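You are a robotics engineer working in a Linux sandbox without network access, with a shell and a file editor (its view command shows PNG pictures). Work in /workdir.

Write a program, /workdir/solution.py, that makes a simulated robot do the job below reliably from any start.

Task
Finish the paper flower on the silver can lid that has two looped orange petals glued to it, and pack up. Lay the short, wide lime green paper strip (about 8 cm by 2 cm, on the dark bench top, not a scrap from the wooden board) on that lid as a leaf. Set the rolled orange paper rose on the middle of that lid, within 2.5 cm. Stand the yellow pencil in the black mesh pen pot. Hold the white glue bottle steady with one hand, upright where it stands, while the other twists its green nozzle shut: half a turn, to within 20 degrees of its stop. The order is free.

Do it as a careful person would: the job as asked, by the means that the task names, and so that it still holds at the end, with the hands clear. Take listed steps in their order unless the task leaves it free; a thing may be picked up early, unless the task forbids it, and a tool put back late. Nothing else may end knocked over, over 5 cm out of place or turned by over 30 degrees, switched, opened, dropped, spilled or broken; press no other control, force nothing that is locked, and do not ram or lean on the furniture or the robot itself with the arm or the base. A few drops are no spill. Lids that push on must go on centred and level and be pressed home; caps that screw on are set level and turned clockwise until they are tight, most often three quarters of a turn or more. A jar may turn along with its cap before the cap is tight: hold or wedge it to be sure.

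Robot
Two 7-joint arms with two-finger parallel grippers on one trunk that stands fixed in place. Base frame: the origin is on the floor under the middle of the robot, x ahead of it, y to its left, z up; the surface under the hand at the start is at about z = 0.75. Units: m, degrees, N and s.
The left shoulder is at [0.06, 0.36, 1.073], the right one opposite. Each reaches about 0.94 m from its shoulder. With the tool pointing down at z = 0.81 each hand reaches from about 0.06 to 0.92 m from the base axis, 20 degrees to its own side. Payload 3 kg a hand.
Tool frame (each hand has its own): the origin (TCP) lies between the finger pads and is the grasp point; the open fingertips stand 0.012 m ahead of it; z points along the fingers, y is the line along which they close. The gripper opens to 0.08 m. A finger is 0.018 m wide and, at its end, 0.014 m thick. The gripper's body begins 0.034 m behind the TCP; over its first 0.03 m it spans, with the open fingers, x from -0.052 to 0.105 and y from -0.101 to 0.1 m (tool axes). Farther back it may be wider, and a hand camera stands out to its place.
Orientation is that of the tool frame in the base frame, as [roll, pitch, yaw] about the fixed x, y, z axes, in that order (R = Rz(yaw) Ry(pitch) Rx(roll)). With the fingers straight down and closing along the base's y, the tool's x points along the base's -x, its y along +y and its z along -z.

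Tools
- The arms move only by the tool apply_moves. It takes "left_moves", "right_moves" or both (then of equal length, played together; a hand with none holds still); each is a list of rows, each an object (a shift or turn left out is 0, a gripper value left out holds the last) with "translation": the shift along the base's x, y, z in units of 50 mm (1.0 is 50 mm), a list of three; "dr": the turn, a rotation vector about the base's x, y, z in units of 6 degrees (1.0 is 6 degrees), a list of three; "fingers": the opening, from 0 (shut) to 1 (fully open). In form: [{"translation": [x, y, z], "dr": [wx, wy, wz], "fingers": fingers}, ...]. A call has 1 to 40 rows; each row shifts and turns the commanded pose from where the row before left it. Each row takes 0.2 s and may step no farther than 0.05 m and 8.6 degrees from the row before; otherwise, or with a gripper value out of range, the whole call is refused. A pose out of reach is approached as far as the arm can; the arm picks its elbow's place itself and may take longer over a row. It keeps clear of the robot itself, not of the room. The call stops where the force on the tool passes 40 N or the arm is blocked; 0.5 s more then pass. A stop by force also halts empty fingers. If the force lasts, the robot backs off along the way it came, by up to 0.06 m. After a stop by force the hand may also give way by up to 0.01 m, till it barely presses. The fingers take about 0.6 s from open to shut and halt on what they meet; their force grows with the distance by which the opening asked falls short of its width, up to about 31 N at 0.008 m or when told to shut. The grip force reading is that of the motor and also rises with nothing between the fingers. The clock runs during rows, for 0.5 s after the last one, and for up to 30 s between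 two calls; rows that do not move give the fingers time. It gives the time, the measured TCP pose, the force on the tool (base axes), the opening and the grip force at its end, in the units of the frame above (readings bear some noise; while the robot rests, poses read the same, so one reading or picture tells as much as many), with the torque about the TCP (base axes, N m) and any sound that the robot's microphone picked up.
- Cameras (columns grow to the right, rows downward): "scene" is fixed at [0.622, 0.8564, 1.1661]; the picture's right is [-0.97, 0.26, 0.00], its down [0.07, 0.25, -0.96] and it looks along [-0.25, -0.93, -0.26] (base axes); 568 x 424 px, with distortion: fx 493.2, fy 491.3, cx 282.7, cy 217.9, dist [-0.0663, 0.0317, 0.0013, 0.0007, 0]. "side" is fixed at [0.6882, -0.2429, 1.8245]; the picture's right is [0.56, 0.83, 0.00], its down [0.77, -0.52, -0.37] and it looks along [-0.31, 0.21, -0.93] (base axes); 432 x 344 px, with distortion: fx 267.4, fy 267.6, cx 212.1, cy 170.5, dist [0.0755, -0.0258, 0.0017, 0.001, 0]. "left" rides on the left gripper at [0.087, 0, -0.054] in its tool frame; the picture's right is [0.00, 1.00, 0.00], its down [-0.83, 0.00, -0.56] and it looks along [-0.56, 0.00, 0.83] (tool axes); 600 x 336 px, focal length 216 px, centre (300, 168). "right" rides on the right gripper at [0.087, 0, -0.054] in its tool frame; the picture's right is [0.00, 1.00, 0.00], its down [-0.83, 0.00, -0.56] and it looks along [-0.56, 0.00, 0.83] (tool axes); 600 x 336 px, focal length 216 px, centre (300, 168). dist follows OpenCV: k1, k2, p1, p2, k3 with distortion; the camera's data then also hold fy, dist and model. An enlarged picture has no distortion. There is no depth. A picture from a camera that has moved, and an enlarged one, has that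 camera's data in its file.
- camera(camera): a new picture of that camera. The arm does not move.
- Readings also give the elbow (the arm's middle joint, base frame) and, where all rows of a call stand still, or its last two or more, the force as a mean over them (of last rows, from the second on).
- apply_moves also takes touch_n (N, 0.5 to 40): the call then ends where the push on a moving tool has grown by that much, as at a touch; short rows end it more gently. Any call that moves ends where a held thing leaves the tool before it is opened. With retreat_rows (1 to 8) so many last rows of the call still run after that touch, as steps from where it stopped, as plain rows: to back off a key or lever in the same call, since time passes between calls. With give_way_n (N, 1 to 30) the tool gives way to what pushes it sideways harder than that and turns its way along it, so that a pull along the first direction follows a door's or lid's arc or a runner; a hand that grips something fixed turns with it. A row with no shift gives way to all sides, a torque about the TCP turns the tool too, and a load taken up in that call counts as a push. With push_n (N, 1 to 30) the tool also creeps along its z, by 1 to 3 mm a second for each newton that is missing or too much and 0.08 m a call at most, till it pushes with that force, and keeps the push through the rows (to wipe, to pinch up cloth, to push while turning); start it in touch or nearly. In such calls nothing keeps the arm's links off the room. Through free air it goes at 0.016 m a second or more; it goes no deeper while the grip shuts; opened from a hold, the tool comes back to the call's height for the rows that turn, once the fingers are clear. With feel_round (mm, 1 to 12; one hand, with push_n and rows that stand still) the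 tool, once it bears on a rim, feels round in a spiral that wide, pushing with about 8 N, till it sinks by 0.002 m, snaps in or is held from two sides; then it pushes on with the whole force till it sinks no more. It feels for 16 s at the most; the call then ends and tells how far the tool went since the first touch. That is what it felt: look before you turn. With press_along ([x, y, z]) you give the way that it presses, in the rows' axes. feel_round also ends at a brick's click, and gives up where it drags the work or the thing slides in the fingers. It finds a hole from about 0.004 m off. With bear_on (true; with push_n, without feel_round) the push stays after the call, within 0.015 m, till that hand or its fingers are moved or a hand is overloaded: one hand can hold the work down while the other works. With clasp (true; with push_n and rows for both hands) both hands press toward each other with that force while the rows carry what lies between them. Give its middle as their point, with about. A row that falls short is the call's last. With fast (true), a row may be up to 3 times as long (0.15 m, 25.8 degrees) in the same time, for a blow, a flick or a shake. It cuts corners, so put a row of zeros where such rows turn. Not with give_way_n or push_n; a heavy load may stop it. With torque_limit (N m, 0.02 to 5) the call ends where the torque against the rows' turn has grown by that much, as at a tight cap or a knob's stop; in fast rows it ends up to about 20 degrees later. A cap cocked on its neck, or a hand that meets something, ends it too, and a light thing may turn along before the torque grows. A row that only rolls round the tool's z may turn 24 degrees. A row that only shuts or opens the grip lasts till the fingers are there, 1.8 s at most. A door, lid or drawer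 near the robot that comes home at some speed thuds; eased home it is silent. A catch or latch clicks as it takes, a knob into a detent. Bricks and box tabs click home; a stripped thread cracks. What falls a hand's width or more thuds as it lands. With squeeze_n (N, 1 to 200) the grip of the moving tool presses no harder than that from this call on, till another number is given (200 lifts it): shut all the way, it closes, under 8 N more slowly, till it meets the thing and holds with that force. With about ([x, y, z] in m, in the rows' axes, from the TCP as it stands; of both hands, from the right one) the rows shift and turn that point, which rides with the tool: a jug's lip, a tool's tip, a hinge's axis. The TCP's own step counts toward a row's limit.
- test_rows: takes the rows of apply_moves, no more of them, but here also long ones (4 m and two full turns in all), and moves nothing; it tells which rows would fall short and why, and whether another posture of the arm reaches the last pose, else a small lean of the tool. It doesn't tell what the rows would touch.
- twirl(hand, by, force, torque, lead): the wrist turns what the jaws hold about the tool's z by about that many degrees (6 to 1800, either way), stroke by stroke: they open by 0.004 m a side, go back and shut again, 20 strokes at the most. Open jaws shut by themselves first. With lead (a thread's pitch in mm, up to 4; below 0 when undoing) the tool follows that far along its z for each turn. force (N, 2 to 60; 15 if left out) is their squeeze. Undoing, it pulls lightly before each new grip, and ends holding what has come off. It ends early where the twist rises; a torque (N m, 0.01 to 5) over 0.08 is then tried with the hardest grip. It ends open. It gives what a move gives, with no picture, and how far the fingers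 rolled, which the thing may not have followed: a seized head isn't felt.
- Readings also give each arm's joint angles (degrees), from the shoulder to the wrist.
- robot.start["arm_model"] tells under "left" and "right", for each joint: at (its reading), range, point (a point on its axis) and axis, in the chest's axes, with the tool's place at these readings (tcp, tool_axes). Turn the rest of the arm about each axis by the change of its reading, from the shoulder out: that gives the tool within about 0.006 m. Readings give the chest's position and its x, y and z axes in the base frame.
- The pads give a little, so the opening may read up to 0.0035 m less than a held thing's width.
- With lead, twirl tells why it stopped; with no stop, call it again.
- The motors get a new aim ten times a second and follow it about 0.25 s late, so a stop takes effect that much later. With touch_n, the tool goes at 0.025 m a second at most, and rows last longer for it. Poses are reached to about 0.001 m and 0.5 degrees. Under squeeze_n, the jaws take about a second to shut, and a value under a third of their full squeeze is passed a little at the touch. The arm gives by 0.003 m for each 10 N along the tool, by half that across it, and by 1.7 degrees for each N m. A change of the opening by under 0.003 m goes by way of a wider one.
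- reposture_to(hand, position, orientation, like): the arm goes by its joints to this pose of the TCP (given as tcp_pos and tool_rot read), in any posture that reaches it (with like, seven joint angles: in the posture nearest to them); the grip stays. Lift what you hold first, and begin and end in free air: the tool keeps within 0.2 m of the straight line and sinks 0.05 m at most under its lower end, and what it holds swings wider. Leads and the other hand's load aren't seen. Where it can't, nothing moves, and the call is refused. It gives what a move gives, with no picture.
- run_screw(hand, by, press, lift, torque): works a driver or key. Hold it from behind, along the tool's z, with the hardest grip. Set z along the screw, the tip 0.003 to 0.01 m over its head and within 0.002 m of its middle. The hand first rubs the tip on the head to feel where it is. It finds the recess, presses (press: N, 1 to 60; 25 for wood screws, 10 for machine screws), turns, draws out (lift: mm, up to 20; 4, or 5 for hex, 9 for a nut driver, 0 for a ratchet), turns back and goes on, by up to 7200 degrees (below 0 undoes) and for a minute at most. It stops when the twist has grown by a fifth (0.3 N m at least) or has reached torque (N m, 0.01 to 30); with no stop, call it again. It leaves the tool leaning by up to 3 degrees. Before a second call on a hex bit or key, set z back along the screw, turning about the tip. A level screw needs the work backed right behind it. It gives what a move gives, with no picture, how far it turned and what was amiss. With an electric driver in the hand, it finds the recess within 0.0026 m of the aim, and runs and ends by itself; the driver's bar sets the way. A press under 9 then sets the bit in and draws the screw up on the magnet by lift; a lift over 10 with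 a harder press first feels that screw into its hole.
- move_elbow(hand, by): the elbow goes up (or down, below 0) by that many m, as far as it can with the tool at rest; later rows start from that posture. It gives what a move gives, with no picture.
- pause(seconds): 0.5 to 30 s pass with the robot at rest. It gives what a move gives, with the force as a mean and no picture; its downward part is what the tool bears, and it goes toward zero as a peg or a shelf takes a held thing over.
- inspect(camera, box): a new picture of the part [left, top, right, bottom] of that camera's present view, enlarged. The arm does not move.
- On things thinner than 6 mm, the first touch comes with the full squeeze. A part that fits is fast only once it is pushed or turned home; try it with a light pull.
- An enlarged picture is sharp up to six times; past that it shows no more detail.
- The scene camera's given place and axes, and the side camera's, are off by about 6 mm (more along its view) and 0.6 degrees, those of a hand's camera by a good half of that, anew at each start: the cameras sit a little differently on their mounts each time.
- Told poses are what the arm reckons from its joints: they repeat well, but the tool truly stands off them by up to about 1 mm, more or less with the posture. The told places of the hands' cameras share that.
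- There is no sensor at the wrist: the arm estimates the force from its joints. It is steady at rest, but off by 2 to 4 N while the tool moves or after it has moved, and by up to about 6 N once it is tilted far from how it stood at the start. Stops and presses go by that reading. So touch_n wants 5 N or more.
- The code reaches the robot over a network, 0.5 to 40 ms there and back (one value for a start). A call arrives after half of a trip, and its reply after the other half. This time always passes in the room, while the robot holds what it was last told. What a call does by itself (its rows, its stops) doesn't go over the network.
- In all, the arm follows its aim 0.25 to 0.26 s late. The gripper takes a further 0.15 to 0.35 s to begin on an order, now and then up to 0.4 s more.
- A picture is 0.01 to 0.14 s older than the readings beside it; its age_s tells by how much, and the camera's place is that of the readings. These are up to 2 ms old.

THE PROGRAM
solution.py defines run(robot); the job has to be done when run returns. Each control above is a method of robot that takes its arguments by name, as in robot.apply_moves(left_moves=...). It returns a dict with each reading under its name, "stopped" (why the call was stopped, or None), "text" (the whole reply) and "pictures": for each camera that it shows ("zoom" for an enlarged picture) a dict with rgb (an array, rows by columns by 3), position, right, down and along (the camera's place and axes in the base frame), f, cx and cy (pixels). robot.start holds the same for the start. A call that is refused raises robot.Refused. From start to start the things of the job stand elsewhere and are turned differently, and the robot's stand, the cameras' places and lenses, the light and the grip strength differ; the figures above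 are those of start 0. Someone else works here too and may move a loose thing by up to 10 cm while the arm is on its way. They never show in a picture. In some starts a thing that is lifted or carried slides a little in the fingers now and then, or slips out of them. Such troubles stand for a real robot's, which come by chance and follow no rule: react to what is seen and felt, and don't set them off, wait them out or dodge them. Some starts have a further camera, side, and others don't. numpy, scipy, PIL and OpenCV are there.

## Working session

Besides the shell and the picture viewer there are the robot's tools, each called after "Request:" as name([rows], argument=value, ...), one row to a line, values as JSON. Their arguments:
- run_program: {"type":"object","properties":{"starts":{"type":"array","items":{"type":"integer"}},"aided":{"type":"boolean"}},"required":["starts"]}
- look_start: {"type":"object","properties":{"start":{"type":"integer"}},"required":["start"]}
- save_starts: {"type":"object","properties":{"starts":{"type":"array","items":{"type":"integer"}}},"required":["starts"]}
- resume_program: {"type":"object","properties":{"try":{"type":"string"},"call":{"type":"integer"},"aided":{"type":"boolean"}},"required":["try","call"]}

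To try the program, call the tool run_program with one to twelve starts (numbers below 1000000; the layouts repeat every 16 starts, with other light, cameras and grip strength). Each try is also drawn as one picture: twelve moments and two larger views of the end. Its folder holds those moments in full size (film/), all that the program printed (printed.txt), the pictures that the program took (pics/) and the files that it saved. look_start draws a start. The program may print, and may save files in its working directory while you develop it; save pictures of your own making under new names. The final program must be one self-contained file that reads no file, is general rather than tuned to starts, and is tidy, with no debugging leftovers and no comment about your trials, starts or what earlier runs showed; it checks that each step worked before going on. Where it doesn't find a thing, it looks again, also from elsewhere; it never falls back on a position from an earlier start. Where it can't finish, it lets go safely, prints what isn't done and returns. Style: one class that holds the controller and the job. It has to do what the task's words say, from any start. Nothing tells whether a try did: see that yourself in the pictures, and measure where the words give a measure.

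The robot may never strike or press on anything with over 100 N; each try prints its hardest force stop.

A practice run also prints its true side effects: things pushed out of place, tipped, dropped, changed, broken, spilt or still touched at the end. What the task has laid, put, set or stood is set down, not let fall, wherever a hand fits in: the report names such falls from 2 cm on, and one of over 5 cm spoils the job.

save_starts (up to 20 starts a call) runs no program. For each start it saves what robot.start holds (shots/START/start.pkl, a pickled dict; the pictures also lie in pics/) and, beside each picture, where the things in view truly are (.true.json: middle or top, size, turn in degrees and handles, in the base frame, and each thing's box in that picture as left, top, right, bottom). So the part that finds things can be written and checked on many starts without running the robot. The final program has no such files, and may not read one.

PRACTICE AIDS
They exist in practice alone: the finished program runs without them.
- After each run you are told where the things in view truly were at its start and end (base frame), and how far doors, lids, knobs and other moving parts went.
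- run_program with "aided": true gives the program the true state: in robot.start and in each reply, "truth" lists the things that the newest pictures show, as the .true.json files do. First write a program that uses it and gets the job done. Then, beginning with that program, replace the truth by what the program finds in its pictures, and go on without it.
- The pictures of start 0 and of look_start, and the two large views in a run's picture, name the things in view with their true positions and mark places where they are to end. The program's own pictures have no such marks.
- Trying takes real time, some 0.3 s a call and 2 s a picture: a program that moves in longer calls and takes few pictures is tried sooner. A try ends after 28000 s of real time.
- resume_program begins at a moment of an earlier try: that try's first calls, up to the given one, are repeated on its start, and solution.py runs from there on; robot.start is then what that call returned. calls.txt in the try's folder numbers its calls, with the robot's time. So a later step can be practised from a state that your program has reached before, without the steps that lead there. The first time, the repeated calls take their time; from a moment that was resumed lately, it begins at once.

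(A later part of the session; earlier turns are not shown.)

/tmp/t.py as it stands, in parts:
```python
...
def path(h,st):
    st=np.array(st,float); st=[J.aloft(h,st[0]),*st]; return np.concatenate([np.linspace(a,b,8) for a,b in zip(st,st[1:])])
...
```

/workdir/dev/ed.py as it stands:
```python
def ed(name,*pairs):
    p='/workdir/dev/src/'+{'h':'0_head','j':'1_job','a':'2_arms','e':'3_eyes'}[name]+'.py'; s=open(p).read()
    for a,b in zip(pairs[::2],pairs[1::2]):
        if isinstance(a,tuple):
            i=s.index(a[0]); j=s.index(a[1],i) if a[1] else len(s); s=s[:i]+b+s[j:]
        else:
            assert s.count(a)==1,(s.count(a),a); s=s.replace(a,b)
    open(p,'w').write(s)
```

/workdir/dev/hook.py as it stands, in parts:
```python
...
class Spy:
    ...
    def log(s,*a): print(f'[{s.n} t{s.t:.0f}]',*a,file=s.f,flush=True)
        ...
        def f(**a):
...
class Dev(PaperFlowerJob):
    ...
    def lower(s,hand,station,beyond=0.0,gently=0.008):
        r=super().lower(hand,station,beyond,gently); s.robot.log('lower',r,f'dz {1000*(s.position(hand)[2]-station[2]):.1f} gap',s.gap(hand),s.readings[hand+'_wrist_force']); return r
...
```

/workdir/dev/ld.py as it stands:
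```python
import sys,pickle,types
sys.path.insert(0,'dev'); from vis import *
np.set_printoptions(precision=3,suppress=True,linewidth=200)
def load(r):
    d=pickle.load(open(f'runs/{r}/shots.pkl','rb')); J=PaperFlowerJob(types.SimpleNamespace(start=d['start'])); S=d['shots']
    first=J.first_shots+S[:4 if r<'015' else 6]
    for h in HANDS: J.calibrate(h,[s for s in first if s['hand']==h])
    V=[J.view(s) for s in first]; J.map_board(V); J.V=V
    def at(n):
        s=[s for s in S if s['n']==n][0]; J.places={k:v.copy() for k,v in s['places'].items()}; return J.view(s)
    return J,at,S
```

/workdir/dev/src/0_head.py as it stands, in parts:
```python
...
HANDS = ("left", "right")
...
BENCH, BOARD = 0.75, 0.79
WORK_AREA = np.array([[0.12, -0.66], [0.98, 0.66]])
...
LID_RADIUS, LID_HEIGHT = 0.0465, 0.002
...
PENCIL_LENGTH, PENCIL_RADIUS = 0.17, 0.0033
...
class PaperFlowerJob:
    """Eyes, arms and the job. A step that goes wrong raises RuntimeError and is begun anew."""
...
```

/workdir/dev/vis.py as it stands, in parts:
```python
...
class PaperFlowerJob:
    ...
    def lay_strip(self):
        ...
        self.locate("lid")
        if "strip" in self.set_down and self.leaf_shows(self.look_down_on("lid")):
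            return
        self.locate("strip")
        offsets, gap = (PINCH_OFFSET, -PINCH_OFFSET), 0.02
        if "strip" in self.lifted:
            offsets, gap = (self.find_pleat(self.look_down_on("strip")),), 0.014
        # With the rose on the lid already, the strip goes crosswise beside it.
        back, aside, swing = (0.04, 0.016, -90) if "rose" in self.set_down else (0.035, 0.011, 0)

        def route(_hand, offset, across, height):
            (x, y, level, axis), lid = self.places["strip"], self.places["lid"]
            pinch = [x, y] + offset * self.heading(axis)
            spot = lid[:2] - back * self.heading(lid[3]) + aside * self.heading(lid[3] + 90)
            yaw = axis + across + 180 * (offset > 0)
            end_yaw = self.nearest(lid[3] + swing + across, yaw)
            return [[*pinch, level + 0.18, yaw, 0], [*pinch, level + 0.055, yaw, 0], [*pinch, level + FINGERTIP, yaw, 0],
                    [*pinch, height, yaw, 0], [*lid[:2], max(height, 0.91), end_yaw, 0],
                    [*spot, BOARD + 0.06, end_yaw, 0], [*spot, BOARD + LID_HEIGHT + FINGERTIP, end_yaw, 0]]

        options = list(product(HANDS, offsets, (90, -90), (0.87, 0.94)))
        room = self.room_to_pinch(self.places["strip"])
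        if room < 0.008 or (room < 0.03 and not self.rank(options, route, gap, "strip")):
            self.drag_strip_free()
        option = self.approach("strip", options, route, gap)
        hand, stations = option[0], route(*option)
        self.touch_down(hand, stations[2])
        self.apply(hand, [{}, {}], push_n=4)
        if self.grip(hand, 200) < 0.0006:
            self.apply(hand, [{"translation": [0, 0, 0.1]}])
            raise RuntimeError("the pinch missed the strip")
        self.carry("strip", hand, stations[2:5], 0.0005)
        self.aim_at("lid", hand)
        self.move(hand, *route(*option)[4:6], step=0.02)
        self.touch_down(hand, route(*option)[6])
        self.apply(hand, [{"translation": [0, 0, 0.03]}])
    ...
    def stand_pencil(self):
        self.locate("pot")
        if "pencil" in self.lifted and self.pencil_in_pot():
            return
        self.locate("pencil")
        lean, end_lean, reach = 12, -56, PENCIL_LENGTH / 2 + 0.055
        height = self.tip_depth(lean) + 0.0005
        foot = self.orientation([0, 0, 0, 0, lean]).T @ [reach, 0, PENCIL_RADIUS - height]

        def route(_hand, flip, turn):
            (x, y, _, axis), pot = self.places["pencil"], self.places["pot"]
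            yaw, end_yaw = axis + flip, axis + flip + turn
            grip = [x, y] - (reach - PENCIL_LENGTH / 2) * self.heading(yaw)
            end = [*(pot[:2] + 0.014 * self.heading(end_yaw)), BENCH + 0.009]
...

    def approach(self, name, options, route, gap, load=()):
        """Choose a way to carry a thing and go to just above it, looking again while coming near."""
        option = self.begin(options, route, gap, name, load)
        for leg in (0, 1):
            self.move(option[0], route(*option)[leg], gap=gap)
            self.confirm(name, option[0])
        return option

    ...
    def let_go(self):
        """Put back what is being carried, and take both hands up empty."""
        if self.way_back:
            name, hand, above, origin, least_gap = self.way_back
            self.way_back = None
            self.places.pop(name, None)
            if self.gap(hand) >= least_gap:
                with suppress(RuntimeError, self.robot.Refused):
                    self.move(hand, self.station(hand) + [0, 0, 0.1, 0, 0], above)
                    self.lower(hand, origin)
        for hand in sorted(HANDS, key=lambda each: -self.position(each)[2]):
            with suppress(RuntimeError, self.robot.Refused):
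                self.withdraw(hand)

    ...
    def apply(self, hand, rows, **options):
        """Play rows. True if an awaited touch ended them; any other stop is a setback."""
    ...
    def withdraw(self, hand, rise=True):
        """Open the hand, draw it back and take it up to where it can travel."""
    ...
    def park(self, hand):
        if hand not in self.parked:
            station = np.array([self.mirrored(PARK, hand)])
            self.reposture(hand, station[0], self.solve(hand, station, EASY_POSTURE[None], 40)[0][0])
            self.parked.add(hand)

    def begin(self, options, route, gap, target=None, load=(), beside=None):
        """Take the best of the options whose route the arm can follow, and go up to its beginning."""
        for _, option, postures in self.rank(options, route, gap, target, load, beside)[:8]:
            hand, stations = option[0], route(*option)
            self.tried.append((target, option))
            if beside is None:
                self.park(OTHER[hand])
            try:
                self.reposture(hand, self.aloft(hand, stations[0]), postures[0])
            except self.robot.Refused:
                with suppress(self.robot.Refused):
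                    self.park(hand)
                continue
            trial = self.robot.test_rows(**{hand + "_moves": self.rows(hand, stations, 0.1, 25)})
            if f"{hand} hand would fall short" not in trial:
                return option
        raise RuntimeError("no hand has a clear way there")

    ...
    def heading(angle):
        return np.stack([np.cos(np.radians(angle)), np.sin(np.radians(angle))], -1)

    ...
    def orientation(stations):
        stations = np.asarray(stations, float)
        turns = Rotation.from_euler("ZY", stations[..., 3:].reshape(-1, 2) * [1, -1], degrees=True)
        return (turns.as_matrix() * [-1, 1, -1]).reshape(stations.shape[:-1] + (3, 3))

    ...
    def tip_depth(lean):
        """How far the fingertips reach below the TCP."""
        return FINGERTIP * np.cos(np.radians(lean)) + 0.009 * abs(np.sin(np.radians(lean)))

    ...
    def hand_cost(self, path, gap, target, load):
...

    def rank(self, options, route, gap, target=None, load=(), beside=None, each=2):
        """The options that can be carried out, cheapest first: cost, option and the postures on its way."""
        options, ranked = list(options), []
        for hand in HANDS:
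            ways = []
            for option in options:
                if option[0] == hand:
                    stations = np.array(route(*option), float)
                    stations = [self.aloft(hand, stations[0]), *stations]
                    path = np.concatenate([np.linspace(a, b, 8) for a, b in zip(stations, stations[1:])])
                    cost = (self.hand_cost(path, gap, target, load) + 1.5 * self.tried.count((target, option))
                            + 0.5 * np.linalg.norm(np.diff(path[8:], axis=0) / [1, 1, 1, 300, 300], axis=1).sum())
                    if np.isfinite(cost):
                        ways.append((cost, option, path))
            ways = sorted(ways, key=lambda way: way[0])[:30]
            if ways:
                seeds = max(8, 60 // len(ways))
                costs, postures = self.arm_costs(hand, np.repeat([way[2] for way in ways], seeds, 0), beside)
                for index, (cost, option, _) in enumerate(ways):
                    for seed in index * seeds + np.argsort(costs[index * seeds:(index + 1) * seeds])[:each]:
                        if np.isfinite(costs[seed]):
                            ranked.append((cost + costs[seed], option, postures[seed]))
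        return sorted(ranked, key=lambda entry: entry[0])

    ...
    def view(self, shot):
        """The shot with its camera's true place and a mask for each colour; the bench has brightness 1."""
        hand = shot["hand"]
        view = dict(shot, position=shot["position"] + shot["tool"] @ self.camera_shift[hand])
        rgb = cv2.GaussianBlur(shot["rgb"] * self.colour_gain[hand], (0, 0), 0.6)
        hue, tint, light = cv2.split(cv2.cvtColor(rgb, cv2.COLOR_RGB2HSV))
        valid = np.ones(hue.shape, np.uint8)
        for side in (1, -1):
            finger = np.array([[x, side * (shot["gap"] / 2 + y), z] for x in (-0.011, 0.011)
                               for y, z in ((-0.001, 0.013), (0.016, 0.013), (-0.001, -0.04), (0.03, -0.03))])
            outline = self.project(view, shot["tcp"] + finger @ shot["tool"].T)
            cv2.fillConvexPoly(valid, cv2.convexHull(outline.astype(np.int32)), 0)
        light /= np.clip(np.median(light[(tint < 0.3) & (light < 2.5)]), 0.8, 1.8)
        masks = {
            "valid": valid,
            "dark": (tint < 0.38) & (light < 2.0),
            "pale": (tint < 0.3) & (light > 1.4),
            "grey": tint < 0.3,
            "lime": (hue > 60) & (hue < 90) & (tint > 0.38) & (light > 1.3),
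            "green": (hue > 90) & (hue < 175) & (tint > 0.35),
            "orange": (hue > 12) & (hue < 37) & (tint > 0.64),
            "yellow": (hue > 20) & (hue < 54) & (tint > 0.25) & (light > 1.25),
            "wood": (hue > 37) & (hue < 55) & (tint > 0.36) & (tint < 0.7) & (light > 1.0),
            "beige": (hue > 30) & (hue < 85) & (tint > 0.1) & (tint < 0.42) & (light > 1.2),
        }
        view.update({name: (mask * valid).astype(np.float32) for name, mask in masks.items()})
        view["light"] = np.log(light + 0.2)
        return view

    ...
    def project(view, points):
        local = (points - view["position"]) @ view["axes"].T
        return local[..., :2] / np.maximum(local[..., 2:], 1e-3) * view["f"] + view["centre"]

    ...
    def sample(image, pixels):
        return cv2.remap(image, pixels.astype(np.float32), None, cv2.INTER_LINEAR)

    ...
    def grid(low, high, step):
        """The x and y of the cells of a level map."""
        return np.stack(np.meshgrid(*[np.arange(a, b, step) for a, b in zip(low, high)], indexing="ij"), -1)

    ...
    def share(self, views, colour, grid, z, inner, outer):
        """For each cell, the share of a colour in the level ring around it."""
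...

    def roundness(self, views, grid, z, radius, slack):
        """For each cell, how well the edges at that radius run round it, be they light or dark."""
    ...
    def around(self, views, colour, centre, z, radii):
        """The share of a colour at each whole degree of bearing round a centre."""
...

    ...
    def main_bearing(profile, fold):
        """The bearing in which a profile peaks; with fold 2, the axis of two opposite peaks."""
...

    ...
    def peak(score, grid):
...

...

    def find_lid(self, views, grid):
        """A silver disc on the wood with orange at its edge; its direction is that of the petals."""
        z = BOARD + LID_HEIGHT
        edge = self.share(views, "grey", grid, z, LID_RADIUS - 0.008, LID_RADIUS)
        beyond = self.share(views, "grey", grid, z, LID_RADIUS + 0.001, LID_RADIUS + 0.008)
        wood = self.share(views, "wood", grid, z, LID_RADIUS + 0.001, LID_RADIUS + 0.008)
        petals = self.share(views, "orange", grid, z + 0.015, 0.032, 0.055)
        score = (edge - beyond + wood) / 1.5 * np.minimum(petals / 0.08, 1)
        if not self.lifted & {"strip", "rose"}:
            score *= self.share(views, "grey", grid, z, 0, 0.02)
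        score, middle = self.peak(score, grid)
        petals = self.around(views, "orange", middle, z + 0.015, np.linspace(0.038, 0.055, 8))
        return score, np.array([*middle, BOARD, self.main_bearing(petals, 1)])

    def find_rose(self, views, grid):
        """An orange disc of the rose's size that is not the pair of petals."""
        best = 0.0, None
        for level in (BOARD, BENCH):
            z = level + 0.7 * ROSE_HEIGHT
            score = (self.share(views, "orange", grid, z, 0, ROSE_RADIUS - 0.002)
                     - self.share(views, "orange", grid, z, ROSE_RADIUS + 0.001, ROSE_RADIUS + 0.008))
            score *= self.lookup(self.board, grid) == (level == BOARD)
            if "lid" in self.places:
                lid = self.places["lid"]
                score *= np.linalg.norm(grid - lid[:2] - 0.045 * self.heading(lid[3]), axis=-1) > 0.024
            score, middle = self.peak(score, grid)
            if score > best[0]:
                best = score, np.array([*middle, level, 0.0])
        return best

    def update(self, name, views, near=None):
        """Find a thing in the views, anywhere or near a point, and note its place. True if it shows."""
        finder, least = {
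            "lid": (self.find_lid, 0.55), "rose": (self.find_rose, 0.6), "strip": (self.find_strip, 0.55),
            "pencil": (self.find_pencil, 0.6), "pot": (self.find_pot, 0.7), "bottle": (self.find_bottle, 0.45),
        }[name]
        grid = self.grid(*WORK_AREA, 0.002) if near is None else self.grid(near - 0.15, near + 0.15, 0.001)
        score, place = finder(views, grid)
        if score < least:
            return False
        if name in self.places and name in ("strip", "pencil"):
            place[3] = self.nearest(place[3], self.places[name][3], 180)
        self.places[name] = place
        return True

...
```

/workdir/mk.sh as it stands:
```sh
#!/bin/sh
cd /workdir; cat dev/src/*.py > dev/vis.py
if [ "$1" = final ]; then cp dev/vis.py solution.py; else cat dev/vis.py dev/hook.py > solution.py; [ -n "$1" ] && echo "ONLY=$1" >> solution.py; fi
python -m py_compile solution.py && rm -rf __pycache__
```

View /tmp/a.png

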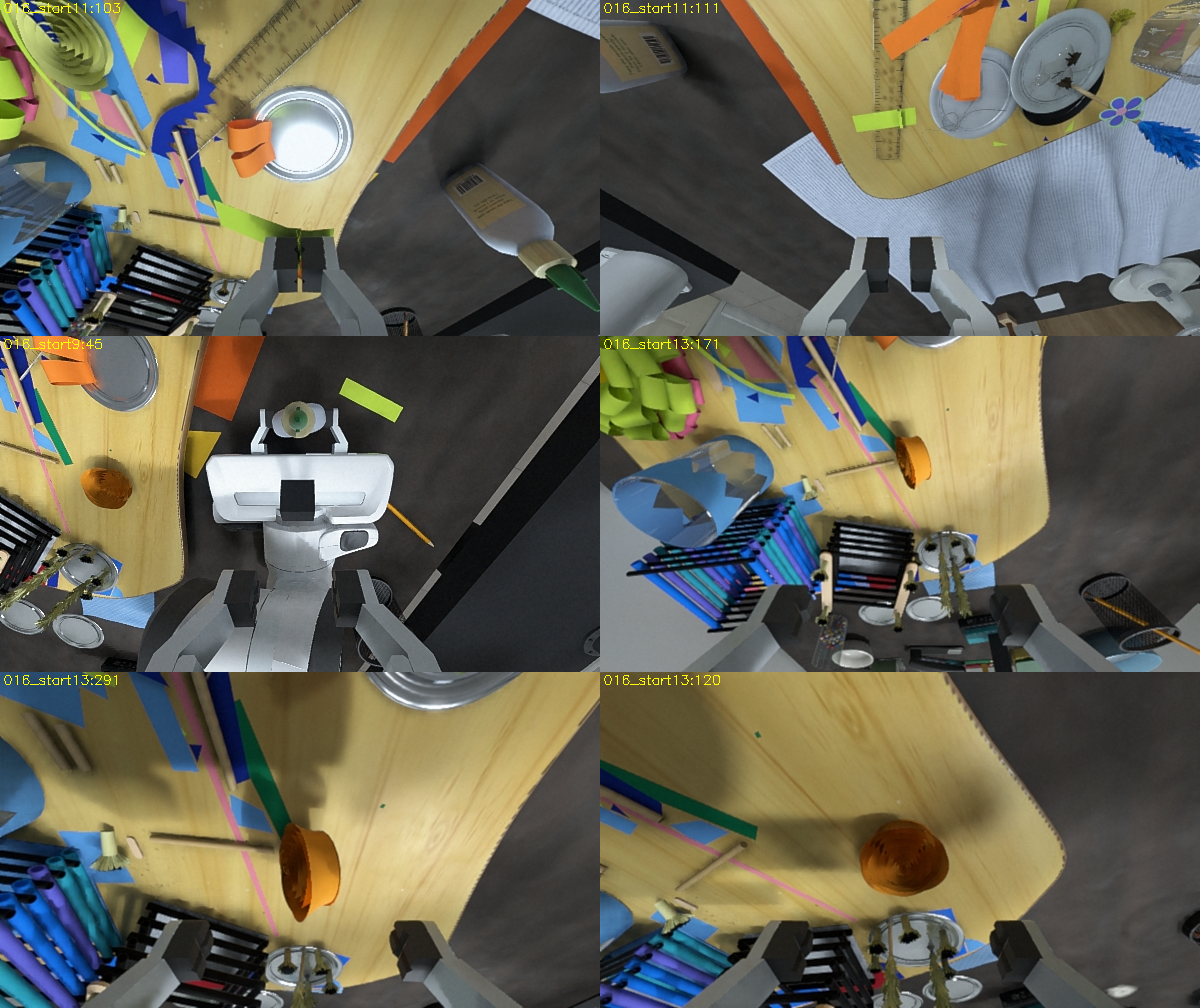

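```bash
cd /workdir && cat > /tmp/l1.py <<'E'
exec(open('dev/ld.py').read())
J,at,S=load('016_start11'); v=at(103); print(J.colour_gain)
c=np.array([0.76,-0.119]); grid=J.grid(c-0.15,c+0.15,0.001); z=BOARD+LID_HEIGHT; V=[v]
edge = J.share(V, "grey", grid, z, LID_RADIUS - 0.008, LID_RADIUS)
beyond = J.share(V, "grey", grid, z, LID_RADIUS + 0.001, LID_RADIUS + 0.008)
wood = J.share(V, "wood", grid, z, LID_RADIUS + 0.001, LID_RADIUS + 0.008)
petals = J.share(V, "orange", grid, z + 0.015, 0.032, 0.055)
rnd=J.roundness(V,grid,z,LID_RADIUS-0.002,0.003)
for p in ((150,150),(110,1)): print([round(float(a[p]),2) for a in (edge,beyond,wood,petals,rnd)])
rgb=cv2.GaussianBlur(v["rgb"] * J.colour_gain['right'], (0, 0), 0.6); hsv=cv2.cvtColor(rgb, cv2.COLOR_RGB2HSV)
for p in ((135,245),(160,250),(200,300),(60,380),(130,305),(70,470)): print(p,v['rgb'][p],hsv[p])
cv2.imwrite('/tmp/a.png',np.vstack([np.hstack([v['rgb'][...,::-1],np.dstack([v['grey'],v['wood'],v['orange']])*255])]))
E
python /tmp/l1.py
```

```text
{'left': array([0.017, 0.017, 0.018], dtype=float32), 'right': array([0.02 , 0.019, 0.019], dtype=float32)}
[0.81, 0.29, 0.18, 0.17, 0.5]
[0.0, 0.0, 0.83, 0.08, 0.01]
(135, 245) [233 146  72] [26.752  0.706  4.625]
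(160, 250) [226 138  66] [26.082  0.722  4.473]
(200, 300) [216 206 150] [46.621  0.339  4.263]
(60, 380) [184 170 105] [46.255  0.46   3.641]
(130, 305) [242 249 252] [44.558  0.01   4.802]
(70, 470) [144  82  55] [18.113  0.647  2.721][ WARN:0@0.904] global loadsave.cpp:1063 imwrite_ Unsupported depth image for selected encoder is fallbacked to CV_8U.
```

View /tmp/a.png

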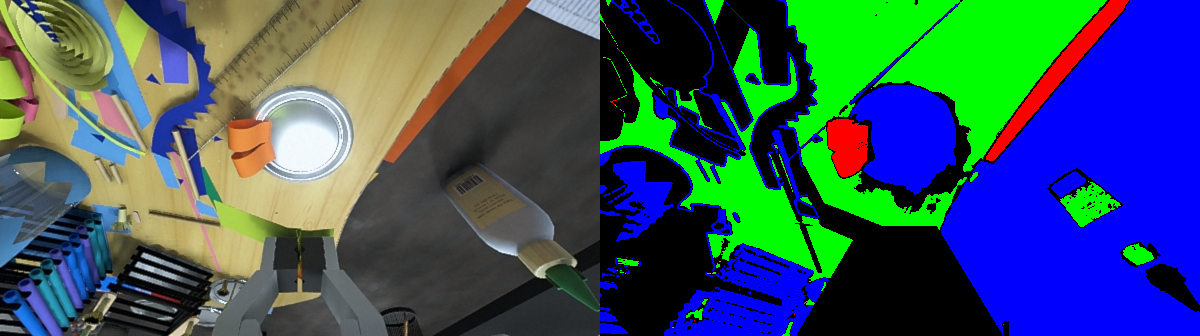

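```bash
cd /workdir && cat > dev/lidtest.py <<'E'
exec(open('dev/ld.py').read())
import glob,multiprocessing as mp
def one(r):
    J,at,S=load(r); out=[]; ns=4 if r<'015' else 6
    L=[s['truth'].get('can lid with two petals') for s in S]; L=[l for l in L if l]
    if not L: return out
    c=np.array(L[0]['centre'][:2]); grid=J.grid(c+[-0.2,-0.32],c+[0.22,0.4],0.002)
    def ev(V,tag,rose_on):
        J.lifted=set(); J.set_down={'rose'} if rose_on else set(); box={}
        J.peak=lambda sc,g:(box.setdefault('s',sc),PaperFlowerJob.peak(sc,g))[1]
        _,p=J.find_lid(V,grid); sc=box['s']; d=np.linalg.norm(grid-c,axis=-1); f=np.where(d>0.03,sc,-9); k=np.unravel_index(f.argmax(),f.shape)
        out.append((r,tag,float(sc[d<0.007].max()),float(f.max()),tuple((grid[k]-c).round(2).tolist()),float(np.linalg.norm(p[:2]-c))))
    ev(J.V[2:],'survey',False)
    for s in S[ns:]:
        if s['f']>300: continue
        v=J.view(s); off=np.linalg.norm(s['tcp'][:2]-c)
        if off>0.075 or s['tcp'][2]>1.1: continue
        ro=s['truth'].get('paper rose'); on=ro is not None and np.linalg.norm(np.array(ro['centre'][:2])-c)<0.03 and ro['centre'][2]<0.82
        ev([v],s['n'],on)
    return out
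if __name__=='__main__':
    R=sorted(f.split('/')[1] for f in glob.glob('runs/0*/shots.pkl') if f.split('/')[1]>='009')
    with mp.Pool(4) as p: O=sum(p.map(one,R),[])
    for name,Q in (('survey',[o for o in O if o[1]=='survey']),('near',[o for o in O if o[1]!='survey'])):
        print(name,len(Q),'true pct',np.percentile([o[2] for o in Q],[0,5,50]).round(2),'false',np.percentile([o[3] for o in Q],[50,95,100]).round(2),'err',np.percentile([o[5] for o in Q],[50,90,99]).round(4))
        for o in sorted(Q,key=lambda o:o[2])[:3]+sorted(Q,key=lambda o:-o[3])[:3]: print('   ',o[0],o[1],f'{o[2]:.2f} {o[3]:.2f}',o[4])
E
nproc; cat > /tmp/e3.py <<'E'
import sys; sys.path.insert(0,'dev')
from ed import ed
ed('e',('    def find_lid','    def find_rose'),'''    def find_lid(self, views, grid):
        """A silver disc on the wood with orange at its edge only; its direction is that of the petals."""
        z = BOARD + LID_HEIGHT
        edge = self.share(views, "silver", grid, z, LID_RADIUS - 0.008, LID_RADIUS)
        wood = self.share(views, "wood", grid, z, LID_RADIUS + 0.001, LID_RADIUS + 0.008)
        petals = self.share(views, "orange", grid, z + 0.015, 0.032, 0.055)
        score = np.minimum(edge * wood, 2 * edge - 0.6) / 0.6 * np.minimum(petals / 0.08, 1)
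        middle = sum(self.share(views, colour, grid, z, 0, 0.018) for colour in ("silver", "lime"))
        if "rose" in self.set_down:
            middle = np.maximum(middle, self.share(views, "orange", grid, z + 0.015, 0, 0.022) ** 4)
        score, middle = self.peak(score * middle, grid)
        petals = self.around(views, "orange", middle, z + 0.015, np.linspace(0.038, 0.055, 8))
        return score, np.array([*middle, BOARD, self.main_bearing(petals, 1)])

''','"grey": tint < 0.3,','"silver": (tint < 0.22) & (light > 0.8),',
'"wood": (hue > 37) & (hue < 55) & (tint > 0.36)','"wood": (hue > 37) & (hue < 57) & (tint > 0.22)')
E
python /tmp/e3.py; ./mk.sh; time python dev/lidtest.py
```

```text
2
survey 20 true pct [0.8  0.83 0.91] false [0.37 0.43 0.48] err [0.002 0.003 0.003]
    014_start2 survey 0.80 0.48 (0.06, -0.2)
    014_start36 survey 0.83 0.40 (0.06, -0.2)
    011_start1 survey 0.83 0.39 (-0.02, 0.02)
    014_start2 survey 0.80 0.48 (0.06, -0.2)
    016_start12 survey 0.95 0.43 (0.06, -0.2)
    012_start15 survey 0.94 0.43 (0.06, -0.2)
near 84 true pct [0.   0.62 0.82] false [0.31 0.43 0.49] err [0.002 0.003 0.163]
    011_start1 72 0.00 0.19 (-0.11, 0.11)
    011_start1 104 0.00 0.25 (0.06, -0.2)
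    012_start8 98 0.54 0.33 (0.06, -0.2)
    016_start48 136 0.83 0.49 (0.06, -0.2)
    016_start14 136 0.85 0.47 (0.06, -0.2)
    012_start15 79 0.79 0.44 (0.06, -0.19)
real	0m11.552s
user	0m21.379s
sys	0m0.984s
```

```bash
cd /workdir && cat > /tmp/e3.py <<'E'
import sys; sys.path.insert(0,'dev')
from ed import ed
ed('e','''            middle = np.maximum(middle, self.share(views, "orange", grid, z + 0.015, 0, 0.022) ** 4)
        score, middle = self.peak(score * middle, grid)
''','''            inside += self.share(views, "orange", grid, z + 0.015, 0, 0.018)
        score, middle = self.peak(score * np.minimum(inside / 0.9, 1) ** 2, grid)
''','        middle = sum(self.share(views, colour','        inside = sum(self.share(views, colour')
E
python /tmp/e3.py; ./mk.sh; python dev/lidtest.py
cat > dev/alltest.py <<'E'
exec(open('dev/ld.py').read())
import glob,re,multiprocessing as mp
NAMES=dict(lid='can lid with two petals',rose='paper rose',pot='pen pot',bottle='glue bottle')
WHICH=sys.argv[1].split(',')
def one(r):
    J,at,S=load(r); out=[]; ns=4 if r<'015' else 6; by={s['n']:s for s in S}
    for l in open(f'runs/{r}/log.txt'):
        m=re.match(r'\[(\d+) t\d+\] see (\w+) ',l)
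        if not m or m[2] not in WHICH or int(m[1]) not in by: continue
        n,name=int(m[1]),m[2]; s=by[n]; t=s['truth'].get(NAMES[name])
        if t is None or t.get('tilt',0)>20: continue
        c=np.array(t['centre'][:2]); survey=n==S[ns-1]['n']
        if not survey and s['tcp'][2]>1.075 and abs(s['gap']-0.08)<0.002 and abs(abs(s['tcp'][1])-0.2)<0.003: continue
        v=at(n); V=J.V[2:] if survey else [v]
        if survey: J.places={'lid':np.array([*s['truth'][NAMES['lid']]['centre'][:2],0.79,20])}
        grid=J.grid(*WORK_AREA,0.002) if survey else J.grid(c-0.15,c+0.15,0.001); box=[]
        J.peak=lambda sc,g:(box.append(sc),PaperFlowerJob.peak(sc,g))[1]
        _,p=getattr(J,'find_'+name)(V,grid); sc=np.max(box,0); d=np.linalg.norm(grid-c,axis=-1); f=np.where(d>0.03,sc,-9); k=np.unravel_index(f.argmax(),f.shape)
        out.append((name+(' survey' if survey else ''),r,n,float(sc[d<0.008].max()),float(f.max()),tuple((grid[k]-c).round(2).tolist()),float(np.linalg.norm(p[:2]-c))))
    return out
if __name__=='__main__':
    R=sorted(f.split('/')[1] for f in glob.glob('runs/0*/shots.pkl') if f.split('/')[1]>=(sys.argv[2] if len(sys.argv)>2 else '011'))
    with mp.Pool(2) as p: O=sum(p.map(one,R),[])
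    for name in sorted({o[0] for o in O}):
        Q=[o for o in O if o[0]==name]
        print(name,len(Q),'true',np.percentile([o[3] for o in Q],[0,5,50]).round(2),'false',np.percentile([o[4] for o in Q],[50,95,100]).round(2),'err',np.percentile([o[6] for o in Q],[50,90]).round(4))
        print('   low',[(o[1][1:],o[2],round(o[3],2)) for o in sorted(Q,key=lambda o:o[3])[:3]],'\n   false',[(o[1][1:],o[2],round(o[4],2),o[5]) for o in sorted(Q,key=lambda o:-o[4])[:3]])
E
python dev/alltest.py pot,bottle,rose
```

```text
survey 20 true pct [0.8  0.83 0.91] false [0.36 0.4  0.41] err [0.002 0.003 0.003]
    014_start2 survey 0.80 0.39 (0.06, -0.2)
    014_start36 survey 0.83 0.36 (-0.14, -0.22)
    011_start1 survey 0.83 0.41 (-0.02, 0.02)
    011_start1 survey 0.83 0.41 (-0.02, 0.02)
    012_start8 survey 0.92 0.40 (-0.02, 0.02)
    014_start2 survey 0.80 0.39 (0.06, -0.2)
near 84 true pct [0.   0.65 0.84] false [0.33 0.41 0.49] err [0.002 0.003 0.141]
    011_start1 72 0.00 0.15 (-0.12, 0.03)
    011_start1 104 0.00 0.20 (0.05, -0.2)
    016_start14 131 0.58 0.39 (0.05, -0.18)
    016_start48 136 0.83 0.49 (0.06, -0.2)
    016_start14 136 0.85 0.47 (0.06, -0.2)
    014_start32 99 1.02 0.42 (-0.02, -0.03)
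bottle 127 true [0.44 0.54 0.77] false [0.   0.01 0.04] err [0.001 0.003]
   low [('16_start9', 45, 0.44), ('12_start15', 33, 0.47), ('16_start14', 53, 0.51)] 
   false [('12_start8', 19, 0.04, (0.12, 0.1)), ('12_start8', 49, 0.03, (0.11, 0.1)), ('12_start4', 33, 0.02, (-0.15, -0.02))]
bottle survey 20 true [0.   0.71 0.86] false [0.18 0.28 0.3 ] err [0.001 0.003]
   low [('14_start2', 14, 0.0), ('11_start1', 14, 0.75), ('12_start4', 14, 0.75)] 
   false [('14_start32', 14, 0.3, (0.31, 0.21)), ('14_start7', 14, 0.28, (0.16, -0.12)), ('12_start0', 14, 0.26, (0.32, 0.2))]
pot 39 true [0.74 0.77 0.89] false [0.3  0.41 0.45] err [0.002 0.003]
   low [('12_start15', 130, 0.74), ('11_start1', 279, 0.76), ('12_start10', 150, 0.77)] 
   false [('12_start3', 153, 0.45, (0.02, -0.08)), ('12_start3', 164, 0.41, (-0.08, -0.0)), ('11_start1', 279, 0.41, (0.02, -0.07))]
pot survey 20 true [1.07 1.13 1.29] false [0.62 0.7  0.7 ] err [0.002 0.003]
   low [('11_start1', 14, 1.07), ('16_start14', 18, 1.13), ('11_start5', 14, 1.15)] 
   false [('14_start6', 14, 0.7, (0.58, 0.31)), ('16_start48', 18, 0.7, (0.47, 0.13)), ('14_start7', 14, 0.69, (0.58, 0.21))]
rose 63 true [0.76 0.77 0.95] false [0.43 0.74 0.77] err [0.001 0.002]
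   low [('16_start11', 184, 0.76), ('12_start8', 98, 0.77), ('12_start10', 125, 0.77)] 
   false [('12_start10', 113, 0.77, (-0.05, -0.1)), ('16_start14', 116, 0.75, (-0.05, -0.15)), ('11_start5', 84, 0.75, (-0.06, -0.12))]
rose survey 20 true [0.68 0.76 0.85] false [0.51 0.56 0.58] err [0.002 0.004]
   low [('14_start7', 14, 0.68), ('14_start32', 14, 0.76), ('11_start5', 14, 0.79)] 
   false [('16_start14', 18, 0.58, (0.1, -0.3)), ('16_start13', 18, 0.56, (0.1, -0.35)), ('16_start48', 18, 0.54, (0.09, -0.33))]
```

```bash
cd /workdir && cat > /tmp/c1.py <<'E'
exec(open('dev/ld.py').read())
import glob
R=sorted(f.split('/')[1] for f in glob.glob('runs/0*/shots.pkl') if f.split('/')[1]>='011'); ims=[]
for r in R:
    J,at,S=load(r); c=[s for s in S if s['truth'].get('paper rose') and 0.9<s['tcp'][2]<1.0 and np.linalg.norm(s['tcp'][:2]-s['truth']['paper rose']['centre'][:2])<0.04 and s['truth']['paper rose']['centre'][2]<0.82]
    if not c: continue
    s=c[0]; v=J.view(s); rgb=cv2.GaussianBlur(v["rgb"] * J.colour_gain[s['hand']], (0, 0), 0.6); hsv=cv2.cvtColor(rgb, cv2.COLOR_RGB2HSV)
    p=np.array(s['truth']['paper rose']['centre']); L=np.array(s['truth']['can lid with two petals']['centre'])
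    def col(q,rad):
        g=J.grid(q[:2]-rad,q[:2]+rad,0.001); px=J.project(v,np.dstack([g,np.full(g.shape[:2],q[2])])); a=J.sample(hsv,px).reshape(-1,3)
        return f'h{np.percentile(a[:,0],10):.0f}-{np.percentile(a[:,0],90):.0f} t{np.percentile(a[:,1],10):.2f}-{np.percentile(a[:,1],90):.2f} v{np.median(a[:,2]):.1f}'
    print(r[1:].ljust(11),'rose',col(p+[0,0,0.008],0.014),'| petal',col(L+[0.046,0.003,0.02],0.004),'| sheet',col(np.array([L[0]-0.105,L[1]-0.03,0.75]),0.005),'| tri',col(np.array([L[0]-0.085,L[1]+0.075,0.75]),0.004))
    if len(ims)<4 and r in('012_start10','016_start14','014_start6','016_start11'): ims.append(v['rgb'][...,::-1])
cv2.imwrite('/tmp/a.png',np.hstack(ims[:2]))
E
python /tmp/c1.py
```

```text
11_start1   rose h20-30 t0.89-0.99 v1.5 | petal h24-25 t0.79-0.81 v3.0 | sheet h0-0 t0.00-0.00 v0.0 | tri h45-48 t0.72-0.80 v2.9
11_start5   rose h24-31 t0.84-0.99 v2.1 | petal h26-26 t0.78-0.79 v4.1 | sheet h0-21 t0.00-0.83 v2.7 | tri h47-48 t0.75-0.77 v3.6
12_start0   rose h26-34 t0.83-0.97 v2.1 | petal h26-27 t0.77-0.81 v3.5 | sheet h0-0 t0.00-0.00 v0.0 | tri h43-50 t0.58-0.76 v3.7
12_start10  rose h24-33 t0.84-0.97 v2.5 | petal h26-27 t0.78-0.80 v4.8 | sheet h0-21 t0.00-0.84 v3.7 | tri h48-49 t0.75-0.77 v4.2
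12_start15  rose h22-33 t0.84-0.99 v2.2 | petal h27-27 t0.78-0.79 v4.4 | sheet h0-0 t0.00-0.00 v0.0 | tri h0-0 t0.00-0.00 v0.0
12_start3   rose h24-32 t0.86-0.99 v1.8 | petal h25-26 t0.77-0.80 v3.8 | sheet h0-0 t0.00-0.00 v0.0 | tri h47-48 t0.74-0.78 v3.9
12_start4   rose h23-32 t0.87-1.00 v2.0 | petal h26-26 t0.79-0.81 v4.4 | sheet h0-0 t0.00-0.00 v0.0 | tri h0-0 t0.00-0.00 v0.0
12_start8   rose h22-30 t0.89-1.00 v1.5 | petal h0-25 t0.00-0.80 v3.8 | sheet h0-0 t0.00-0.00 v0.0 | tri h0-43 t0.00-0.49 v3.0
14_start2   rose h24-32 t0.85-1.00 v1.9 | petal h0-0 t0.00-0.00 v0.0 | sheet h0-0 t0.00-0.00 v0.0 | tri h0-0 t0.00-0.00 v0.0
14_start32  rose h25-33 t0.83-0.98 v1.9 | petal h26-26 t0.79-0.80 v3.5 | sheet h0-0 t0.00-0.00 v0.0 | tri h40-48 t0.43-0.77 v3.1
14_start35  rose h23-31 t0.84-0.97 v1.9 | petal h25-26 t0.79-0.80 v4.0 | sheet h0-0 t0.00-0.00 v0.0 | tri h48-48 t0.75-0.77 v4.0
14_start36  rose h23-31 t0.85-0.99 v1.6 | petal h25-26 t0.79-0.80 v3.6 | sheet h0-0 t0.00-0.00 v0.0 | tri h0-0 t0.00-0.00 v0.0
14_start6   rose h26-33 t0.85-0.98 v2.0 | petal h27-28 t0.78-0.79 v4.3 | sheet h21-21 t0.82-0.84 v3.3 | tri h48-49 t0.76-0.77 v3.7
14_start7   rose h25-33 t0.83-0.96 v1.8 | petal h26-26 t0.79-0.80 v3.4 | sheet h0-0 t0.00-0.00 v0.0 | tri h41-49 t0.47-0.77 v3.3
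16_start11  rose h24-31 t0.85-1.00 v1.6 | petal h0-0 t0.00-0.00 v0.0 | sheet h0-0 t0.00-0.00 v0.0 | tri h42-45 t0.45-0.51 v3.5
16_start12  rose h25-32 t0.84-0.97 v2.0 | petal h25-26 t0.80-0.82 v2.8 | sheet h3-21 t0.11-0.85 v2.7 | tri h49-50 t0.76-0.78 v3.7
16_start13  rose h23-31 t0.85-0.99 v1.8 | petal h0-0 t0.00-0.00 v0.0 | sheet h0-0 t0.00-0.00 v0.0 | tri h0-0 t0.00-0.00 v0.0
16_start14  rose h25-33 t0.82-0.96 v2.1 | petal h27-29 t0.76-0.78 v3.5 | sheet h0-0 t0.00-0.00 v0.0 | tri h47-53 t0.68-0.75 v3.5
16_start48  rose h23-33 t0.85-0.98 v1.9 | petal h26-27 t0.80-0.82 v3.5 | sheet h0-0 t0.00-0.00 v0.0 | tri h47-49 t0.70-0.79 v3.6
16_start9   rose h24-33 t0.82-0.97 v2.3 | petal h25-26 t0.78-0.79 v4.2 | sheet h0-0 t0.00-0.00 v0.0 | tri h38-47 t0.43-0.75 v3.8
```

```bash
cd /workdir && for s in 48 14 12; do grep -n "leaf\|see rose\|grip.* 0.00[01]\|grip.* 0.0 \|missed" runs/016_start$s/log.txt | cut -c1-110 | tail -n +2 | grep -v "see rose True 0.9"; done; python - <<'E'
import pickle,numpy as np
for r in ('016_start48','016_start14','016_start9','016_start12','014_start6','014_start7','014_start35','014_start36','014_start2'):
    S=pickle.load(open(f'runs/{r}/shots.pkl','rb'))['shots']; o=[]
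    for s in S:
        t=s['truth'].get('paper strip'); L=s['truth'].get('can lid with two petals')
        if t and L and 0.785<t['centre'][2]<0.8:
            d=np.array(t['centre'][:2])-L['centre'][:2]; a=np.radians(19); e=(round(1000*(d@[np.cos(a),np.sin(a)])),round(1000*(d@[-np.sin(a),np.cos(a)])),t['top_z'])
            if not o or o[-1][1]!=e: o.append((s['n'],e))
    print(r,o)
E
```

```text
42:[100 t148] grip right 0.0018 3.4 [ 0.5   -0.25   0.763 87.6    0.   ] [-2.9, 0.5, 4.1]
46:[111 t164] leaf True
56:[131 t194] see rose True 0.78 [ 0.763 -0.17   0.79   0.   ] err [ 2. -1.] tilt 1
60:[136 t204] leaf True
42:[100 t150] grip right 0.0017 3.7 [ 0.498 -0.251  0.763 88.2    0.2  ] [-0.6, 1.2, 5.5]
46:[111 t167] leaf True
56:[131 t195] see rose True 0.78 [ 0.762 -0.168  0.79   0.   ] err [ 1. -1.] 
60:[136 t202] leaf True
42:[102 t153] grip right 0.0 33.5 [ 0.449 -0.2    0.763 88.499  0.3  ] [1.5, -1.0, 1.1]
43:[103 t154] SETBACK RuntimeError: the pinch missed the strip ['attempt', 'lay_strip']
48:[116 t173] grip right 0.0016 6.3 [ 0.445 -0.201  0.763 88.4   -0.1  ] [0.6, -1.4, 4.1]
52:[127 t190] leaf True
62:[147 t218] see rose True 0.78 [ 0.714 -0.118  0.79   0.   ] err [1. 0.] tilt 1
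66:[152 t227] leaf True
016_start48 [(111, (-21, 9, 0.799)), (131, (-25, 11, 0.799))]
016_start14 [(111, (-25, 2, 0.798))]
016_start9 [(124, (-17, 9, 0.799)), (144, (-17, 9, 0.798))]
016_start12 [(127, (-20, 9, 0.799))]
014_start6 [(147, (-18, 9, 0.797)), (167, (-14, -6, 0.797))]
014_start7 [(110, (-18, 7, 0.798)), (130, (-10, 7, 0.798))]
014_start35 [(117, (-18, 12, 0.798)), (137, (-17, 11, 0.798))]
014_start36 [(127, (-20, 12, 0.799))]
014_start2 [(180, (-21, 12, 0.797))]
```

```bash
cd /workdir && cat > /tmp/e4.py <<'E'
import sys; sys.path.insert(0,'dev')
from ed import ed
ed('j','self.apply(hand, [{}, {}], push_n=4)','self.apply(hand, [{}, {}], push_n=7)',
'else (0.035, 0.011, 0)','else (0.031, 0.011, 0)',
('        lean, end_lean, reach = 12','        hand, stations = option[0], route(*option)\n        self.lower(hand, stations[2])\n        if not 0.002'),'''        reach, slope = PENCIL_LENGTH / 2 + 0.055, 68

        def foot(lean):
            """Where the pencil's far end is in the tool frame, when it is picked up at that lean."""
            return self.orientation([0, 0, 0, 0, lean]).T @ [reach, 0, PENCIL_RADIUS - self.tip_depth(lean)]

        def route(_hand, flip, turn, lean):
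            (x, y, _, axis), pot = self.places["pencil"], self.places["pot"]
            start, end = [axis + flip, lean], [axis + flip + turn, lean - slope]
            grip = [x, y] - (reach - PENCIL_LENGTH / 2) * self.heading(start[0])
            goal = [*(pot[:2] + 0.014 * self.heading(end[0])), BENCH + 0.009]
            goal -= self.orientation([0, 0, 0, *end]) @ foot(lean)
            return [[*grip, BENCH + 0.19, *start], [*grip, BENCH + 0.07, *start],
                    [*grip, BENCH + self.tip_depth(lean) + 0.0005, *start], [*grip, BENCH + 0.2, *start],
                    [*(goal[:2] + 0.15 * self.heading(end[0])), goal[2] + 0.17, *end],
                    [*goal[:2], goal[2] + 0.13, *end], [*goal, *end]]

        options = product(HANDS, (0, 180), range(-150, 151, 30), (12, -15))
        option = self.approach("pencil", options, route, 0.03, lambda *each: np.linspace(0, foot(each[3]), 8))
''',
'def approach(self, name, options, route, gap, load=()):','def approach(self, name, options, route, gap, load=None):',
'"""Put back what is being carried, and take both hands up empty."""','"""Put back what is being carried, and take both hands away empty, the upper one first."""',
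'''            with suppress(RuntimeError, self.robot.Refused):
                self.withdraw(hand)
''','''            with suppress(RuntimeError, self.robot.Refused):
                self.park(hand)
''')
ed('a','def begin(self, options, route, gap, target=None, load=(), beside=None):','def begin(self, options, route, gap, target=None, load=None, beside=None):',
'def rank(self, options, route, gap, target=None, load=(), beside=None, each=2):','def rank(self, options, route, gap, target=None, load=None, beside=None, each=2):',
'''                    cost = (self.hand_cost(path, gap, target, load) + 1.5 * self.tried.count((target, option))
''','''                    cost = (self.hand_cost(path, gap, target, load(*option) if load else ())
                            + 1.5 * self.tried.count((target, option))
''')
ed('e',('        finder, least = {','        if name in self.places and name in ("strip"'),'''        # The least score that counts is higher where the whole bench is searched.
        finder, least_near, least_anywhere = {
            "lid": (self.find_lid, 0.5, 0.62), "rose": (self.find_rose, 0.6, 0.6),
            "strip": (self.find_strip, 0.55, 0.55), "pencil": (self.find_pencil, 0.6, 0.6),
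            "pot": (self.find_pot, 0.58, 0.88), "bottle": (self.find_bottle, 0.2, 0.45),
        }[name]
        grid = self.grid(*WORK_AREA, 0.002) if near is None else self.grid(near - 0.15, near + 0.15, 0.001)
        score, place = finder(views, grid)
        if score < (least_anywhere if near is None else least_near):
            return False
''')
s=open('dev/hook.py').read().replace('load=()','load=None'); open('dev/hook.py','w').write(s)
E
python /tmp/e4.py; ./mk.sh
cat > dev/mc.py <<'E'
# Monte Carlo of the planner alone over made-up layouts
exec(open('dev/ld.py').read())
import multiprocessing as mp,time
class Done(Exception): pass
def layout(k):
    g=np.random.default_rng(k); sx,sy=g.choice([0,0.05]),g.choice([-0.05,0,0.05])
    while True:
        P=dict(lid=[0.71+sx,-0.119+sy,0.79,19],strip=[0.43+sx,-0.2+sy,0.75,178],rose=[g.uniform(.64,.7)+sx,g.uniform(-.025,.14)+sy,0.79,0],
          pencil=[g.uniform(.25,.46),g.uniform(-.19,.18),0.75,g.uniform(0,180)],pot=[g.uniform(.24,.47),g.uniform(-.07,.36),0.75,0],bottle=[g.uniform(.23,.57+sx),g.uniform(-.32,.13),0.75,g.uniform(0,180)])
        P={n:np.array(p,float) for n,p in P.items()}; d=lambda a,b:np.linalg.norm(P[a][:2]-P[b][:2])
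        if d('pencil','pot')>0.133 and d('pencil','bottle')>0.12 and d('pot','bottle')>0.105 and d('pot','strip')>0.1: return P
def one(k):
    global J
    if 'J' not in globals(): J=load('016_start12')[0]; J.free_space=None
    J.places=layout(k); J.tried=[]; J.set_down=set(); J.lifted=set(); out={}
    J.locate=lambda *a:None
    def begin(options,route,gap,target=None,load=None,beside=None):
        r=J.rank(options,route,gap,target,load,beside); raise Done((round(r[0][0],1),r[0][1]) if r else None)
    J.begin=begin
    for name in sys.argv[2].split(','):
        if name in('lay_strip','set_rose'): J.places.pop('pencil',None); J.set_down.add('pencil')
        try: getattr(J,name)()
        except Done as e: out[name]=e.args[0]
        except RuntimeError: out[name]=None
    return k,out
if __name__=='__main__':
    t=time.time()
    with mp.Pool(2) as p: O=p.map(one,range(int(sys.argv[1])))
    for name in sys.argv[2].split(','):
        bad=[k for k,o in O if o[name] is None]; print(name,'none',len(bad),bad,'cost',np.percentile([o[name][0] for k,o in O if o[name]],[50,90,100]))
        for k in bad[:6]: print('   ',k,{n:p[[0,1,3]].round(2).tolist() for n,p in layout(k).items() if n in('pencil','pot','bottle','strip')})
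    print(time.time()-t)
E
python dev/mc.py 150 plan_glue,stand_pencil,lay_strip,set_rose
```

```text
plan_glue none 2 [64, 65] cost [ 4.4   5.26 28.6 ]
    64 {'strip': [0.48, -0.15, 178.0], 'pencil': [0.32, 0.13, 15.22], 'pot': [0.47, 0.2, 0.0], 'bottle': [0.29, -0.3, 75.26]}
    65 {'strip': [0.43, -0.25, 178.0], 'pencil': [0.3, 0.16, 107.01], 'pot': [0.3, -0.05, 0.0], 'bottle': [0.28, -0.32, 56.73]}
stand_pencil none 2 [58, 145] cost [ 1.2  3.2 19. ]
    58 {'strip': [0.48, -0.25, 178.0], 'pencil': [0.29, 0.12, 25.3], 'pot': [0.31, -0.01, 0.0], 'bottle': [0.44, 0.1, 96.17]}
    145 {'strip': [0.48, -0.2, 178.0], 'pencil': [0.38, -0.19, 92.27], 'pot': [0.39, 0.01, 0.0], 'bottle': [0.49, -0.25, 116.75]}
lay_strip none 6 [41, 76, 105, 110, 132, 137] cost [0.85 1.97 6.3 ]
    41 {'strip': [0.48, -0.15, 178.0], 'pencil': [0.34, 0.03, 175.62], 'pot': [0.45, -0.04, 0.0], 'bottle': [0.53, -0.25, 49.96]}
    76 {'strip': [0.48, -0.15, 178.0], 'pencil': [0.44, -0.06, 31.96], 'pot': [0.35, 0.13, 0.0], 'bottle': [0.6, -0.08, 26.51]}
    105 {'strip': [0.43, -0.2, 178.0], 'pencil': [0.36, -0.04, 37.08], 'pot': [0.44, 0.16, 0.0], 'bottle': [0.44, -0.19, 100.09]}
    110 {'strip': [0.48, -0.15, 178.0], 'pencil': [0.38, -0.01, 115.22], 'pot': [0.34, 0.24, 0.0], 'bottle': [0.5, -0.15, 149.76]}
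    132 {'strip': [0.48, -0.25, 178.0], 'pencil': [0.44, 0.12, 109.78], 'pot': [0.36, 0.33, 0.0], 'bottle': [0.61, -0.19, 177.62]}
    137 {'strip': [0.43, -0.15, 178.0], 'pencil': [0.36, -0.12, 84.45], 'pot': [0.4, 0.05, 0.0], 'bottle': [0.57, -0.06, 140.9]}
set_rose none 27 [4, 5, 7, 10, 15, 26, 28, 40, 41, 45, 46, 50, 66, 72, 76, 84, 89, 91, 93, 96, 104, 115, 124, 129, 134, 140, 148] cost [0.5 1.4 4.2]
    4 {'strip': [0.48, -0.15, 178.0], 'pencil': [0.27, 0.03, 67.77], 'pot': [0.42, 0.01, 0.0], 'bottle': [0.57, -0.08, 162.4]}
    5 {'strip': [0.48, -0.15, 178.0], 'pencil': [0.26, 0.06, 156.62], 'pot': [0.29, 0.32, 0.0], 'bottle': [0.57, -0.31, 127.35]}
    7 {'strip': [0.48, -0.2, 178.0], 'pencil': [0.3, -0.08, 157.24], 'pot': [0.24, 0.28, 0.0], 'bottle': [0.54, -0.11, 54.55]}
    10 {'strip': [0.48, -0.15, 178.0], 'pencil': [0.28, -0.0, 24.47], 'pot': [0.4, 0.29, 0.0], 'bottle': [0.4, 0.11, 148.56]}
    15 {'strip': [0.48, -0.15, 178.0], 'pencil': [0.45, -0.18, 160.05], 'pot': [0.33, 0.03, 0.0], 'bottle': [0.44, 0.11, 59.58]}
    26 {'strip': [0.48, -0.2, 178.0], 'pencil': [0.36, -0.12, 46.31], 'pot': [0.37, 0.29, 0.0], 'bottle': [0.36, 0.09, 43.26]}
387.9184112548828
```

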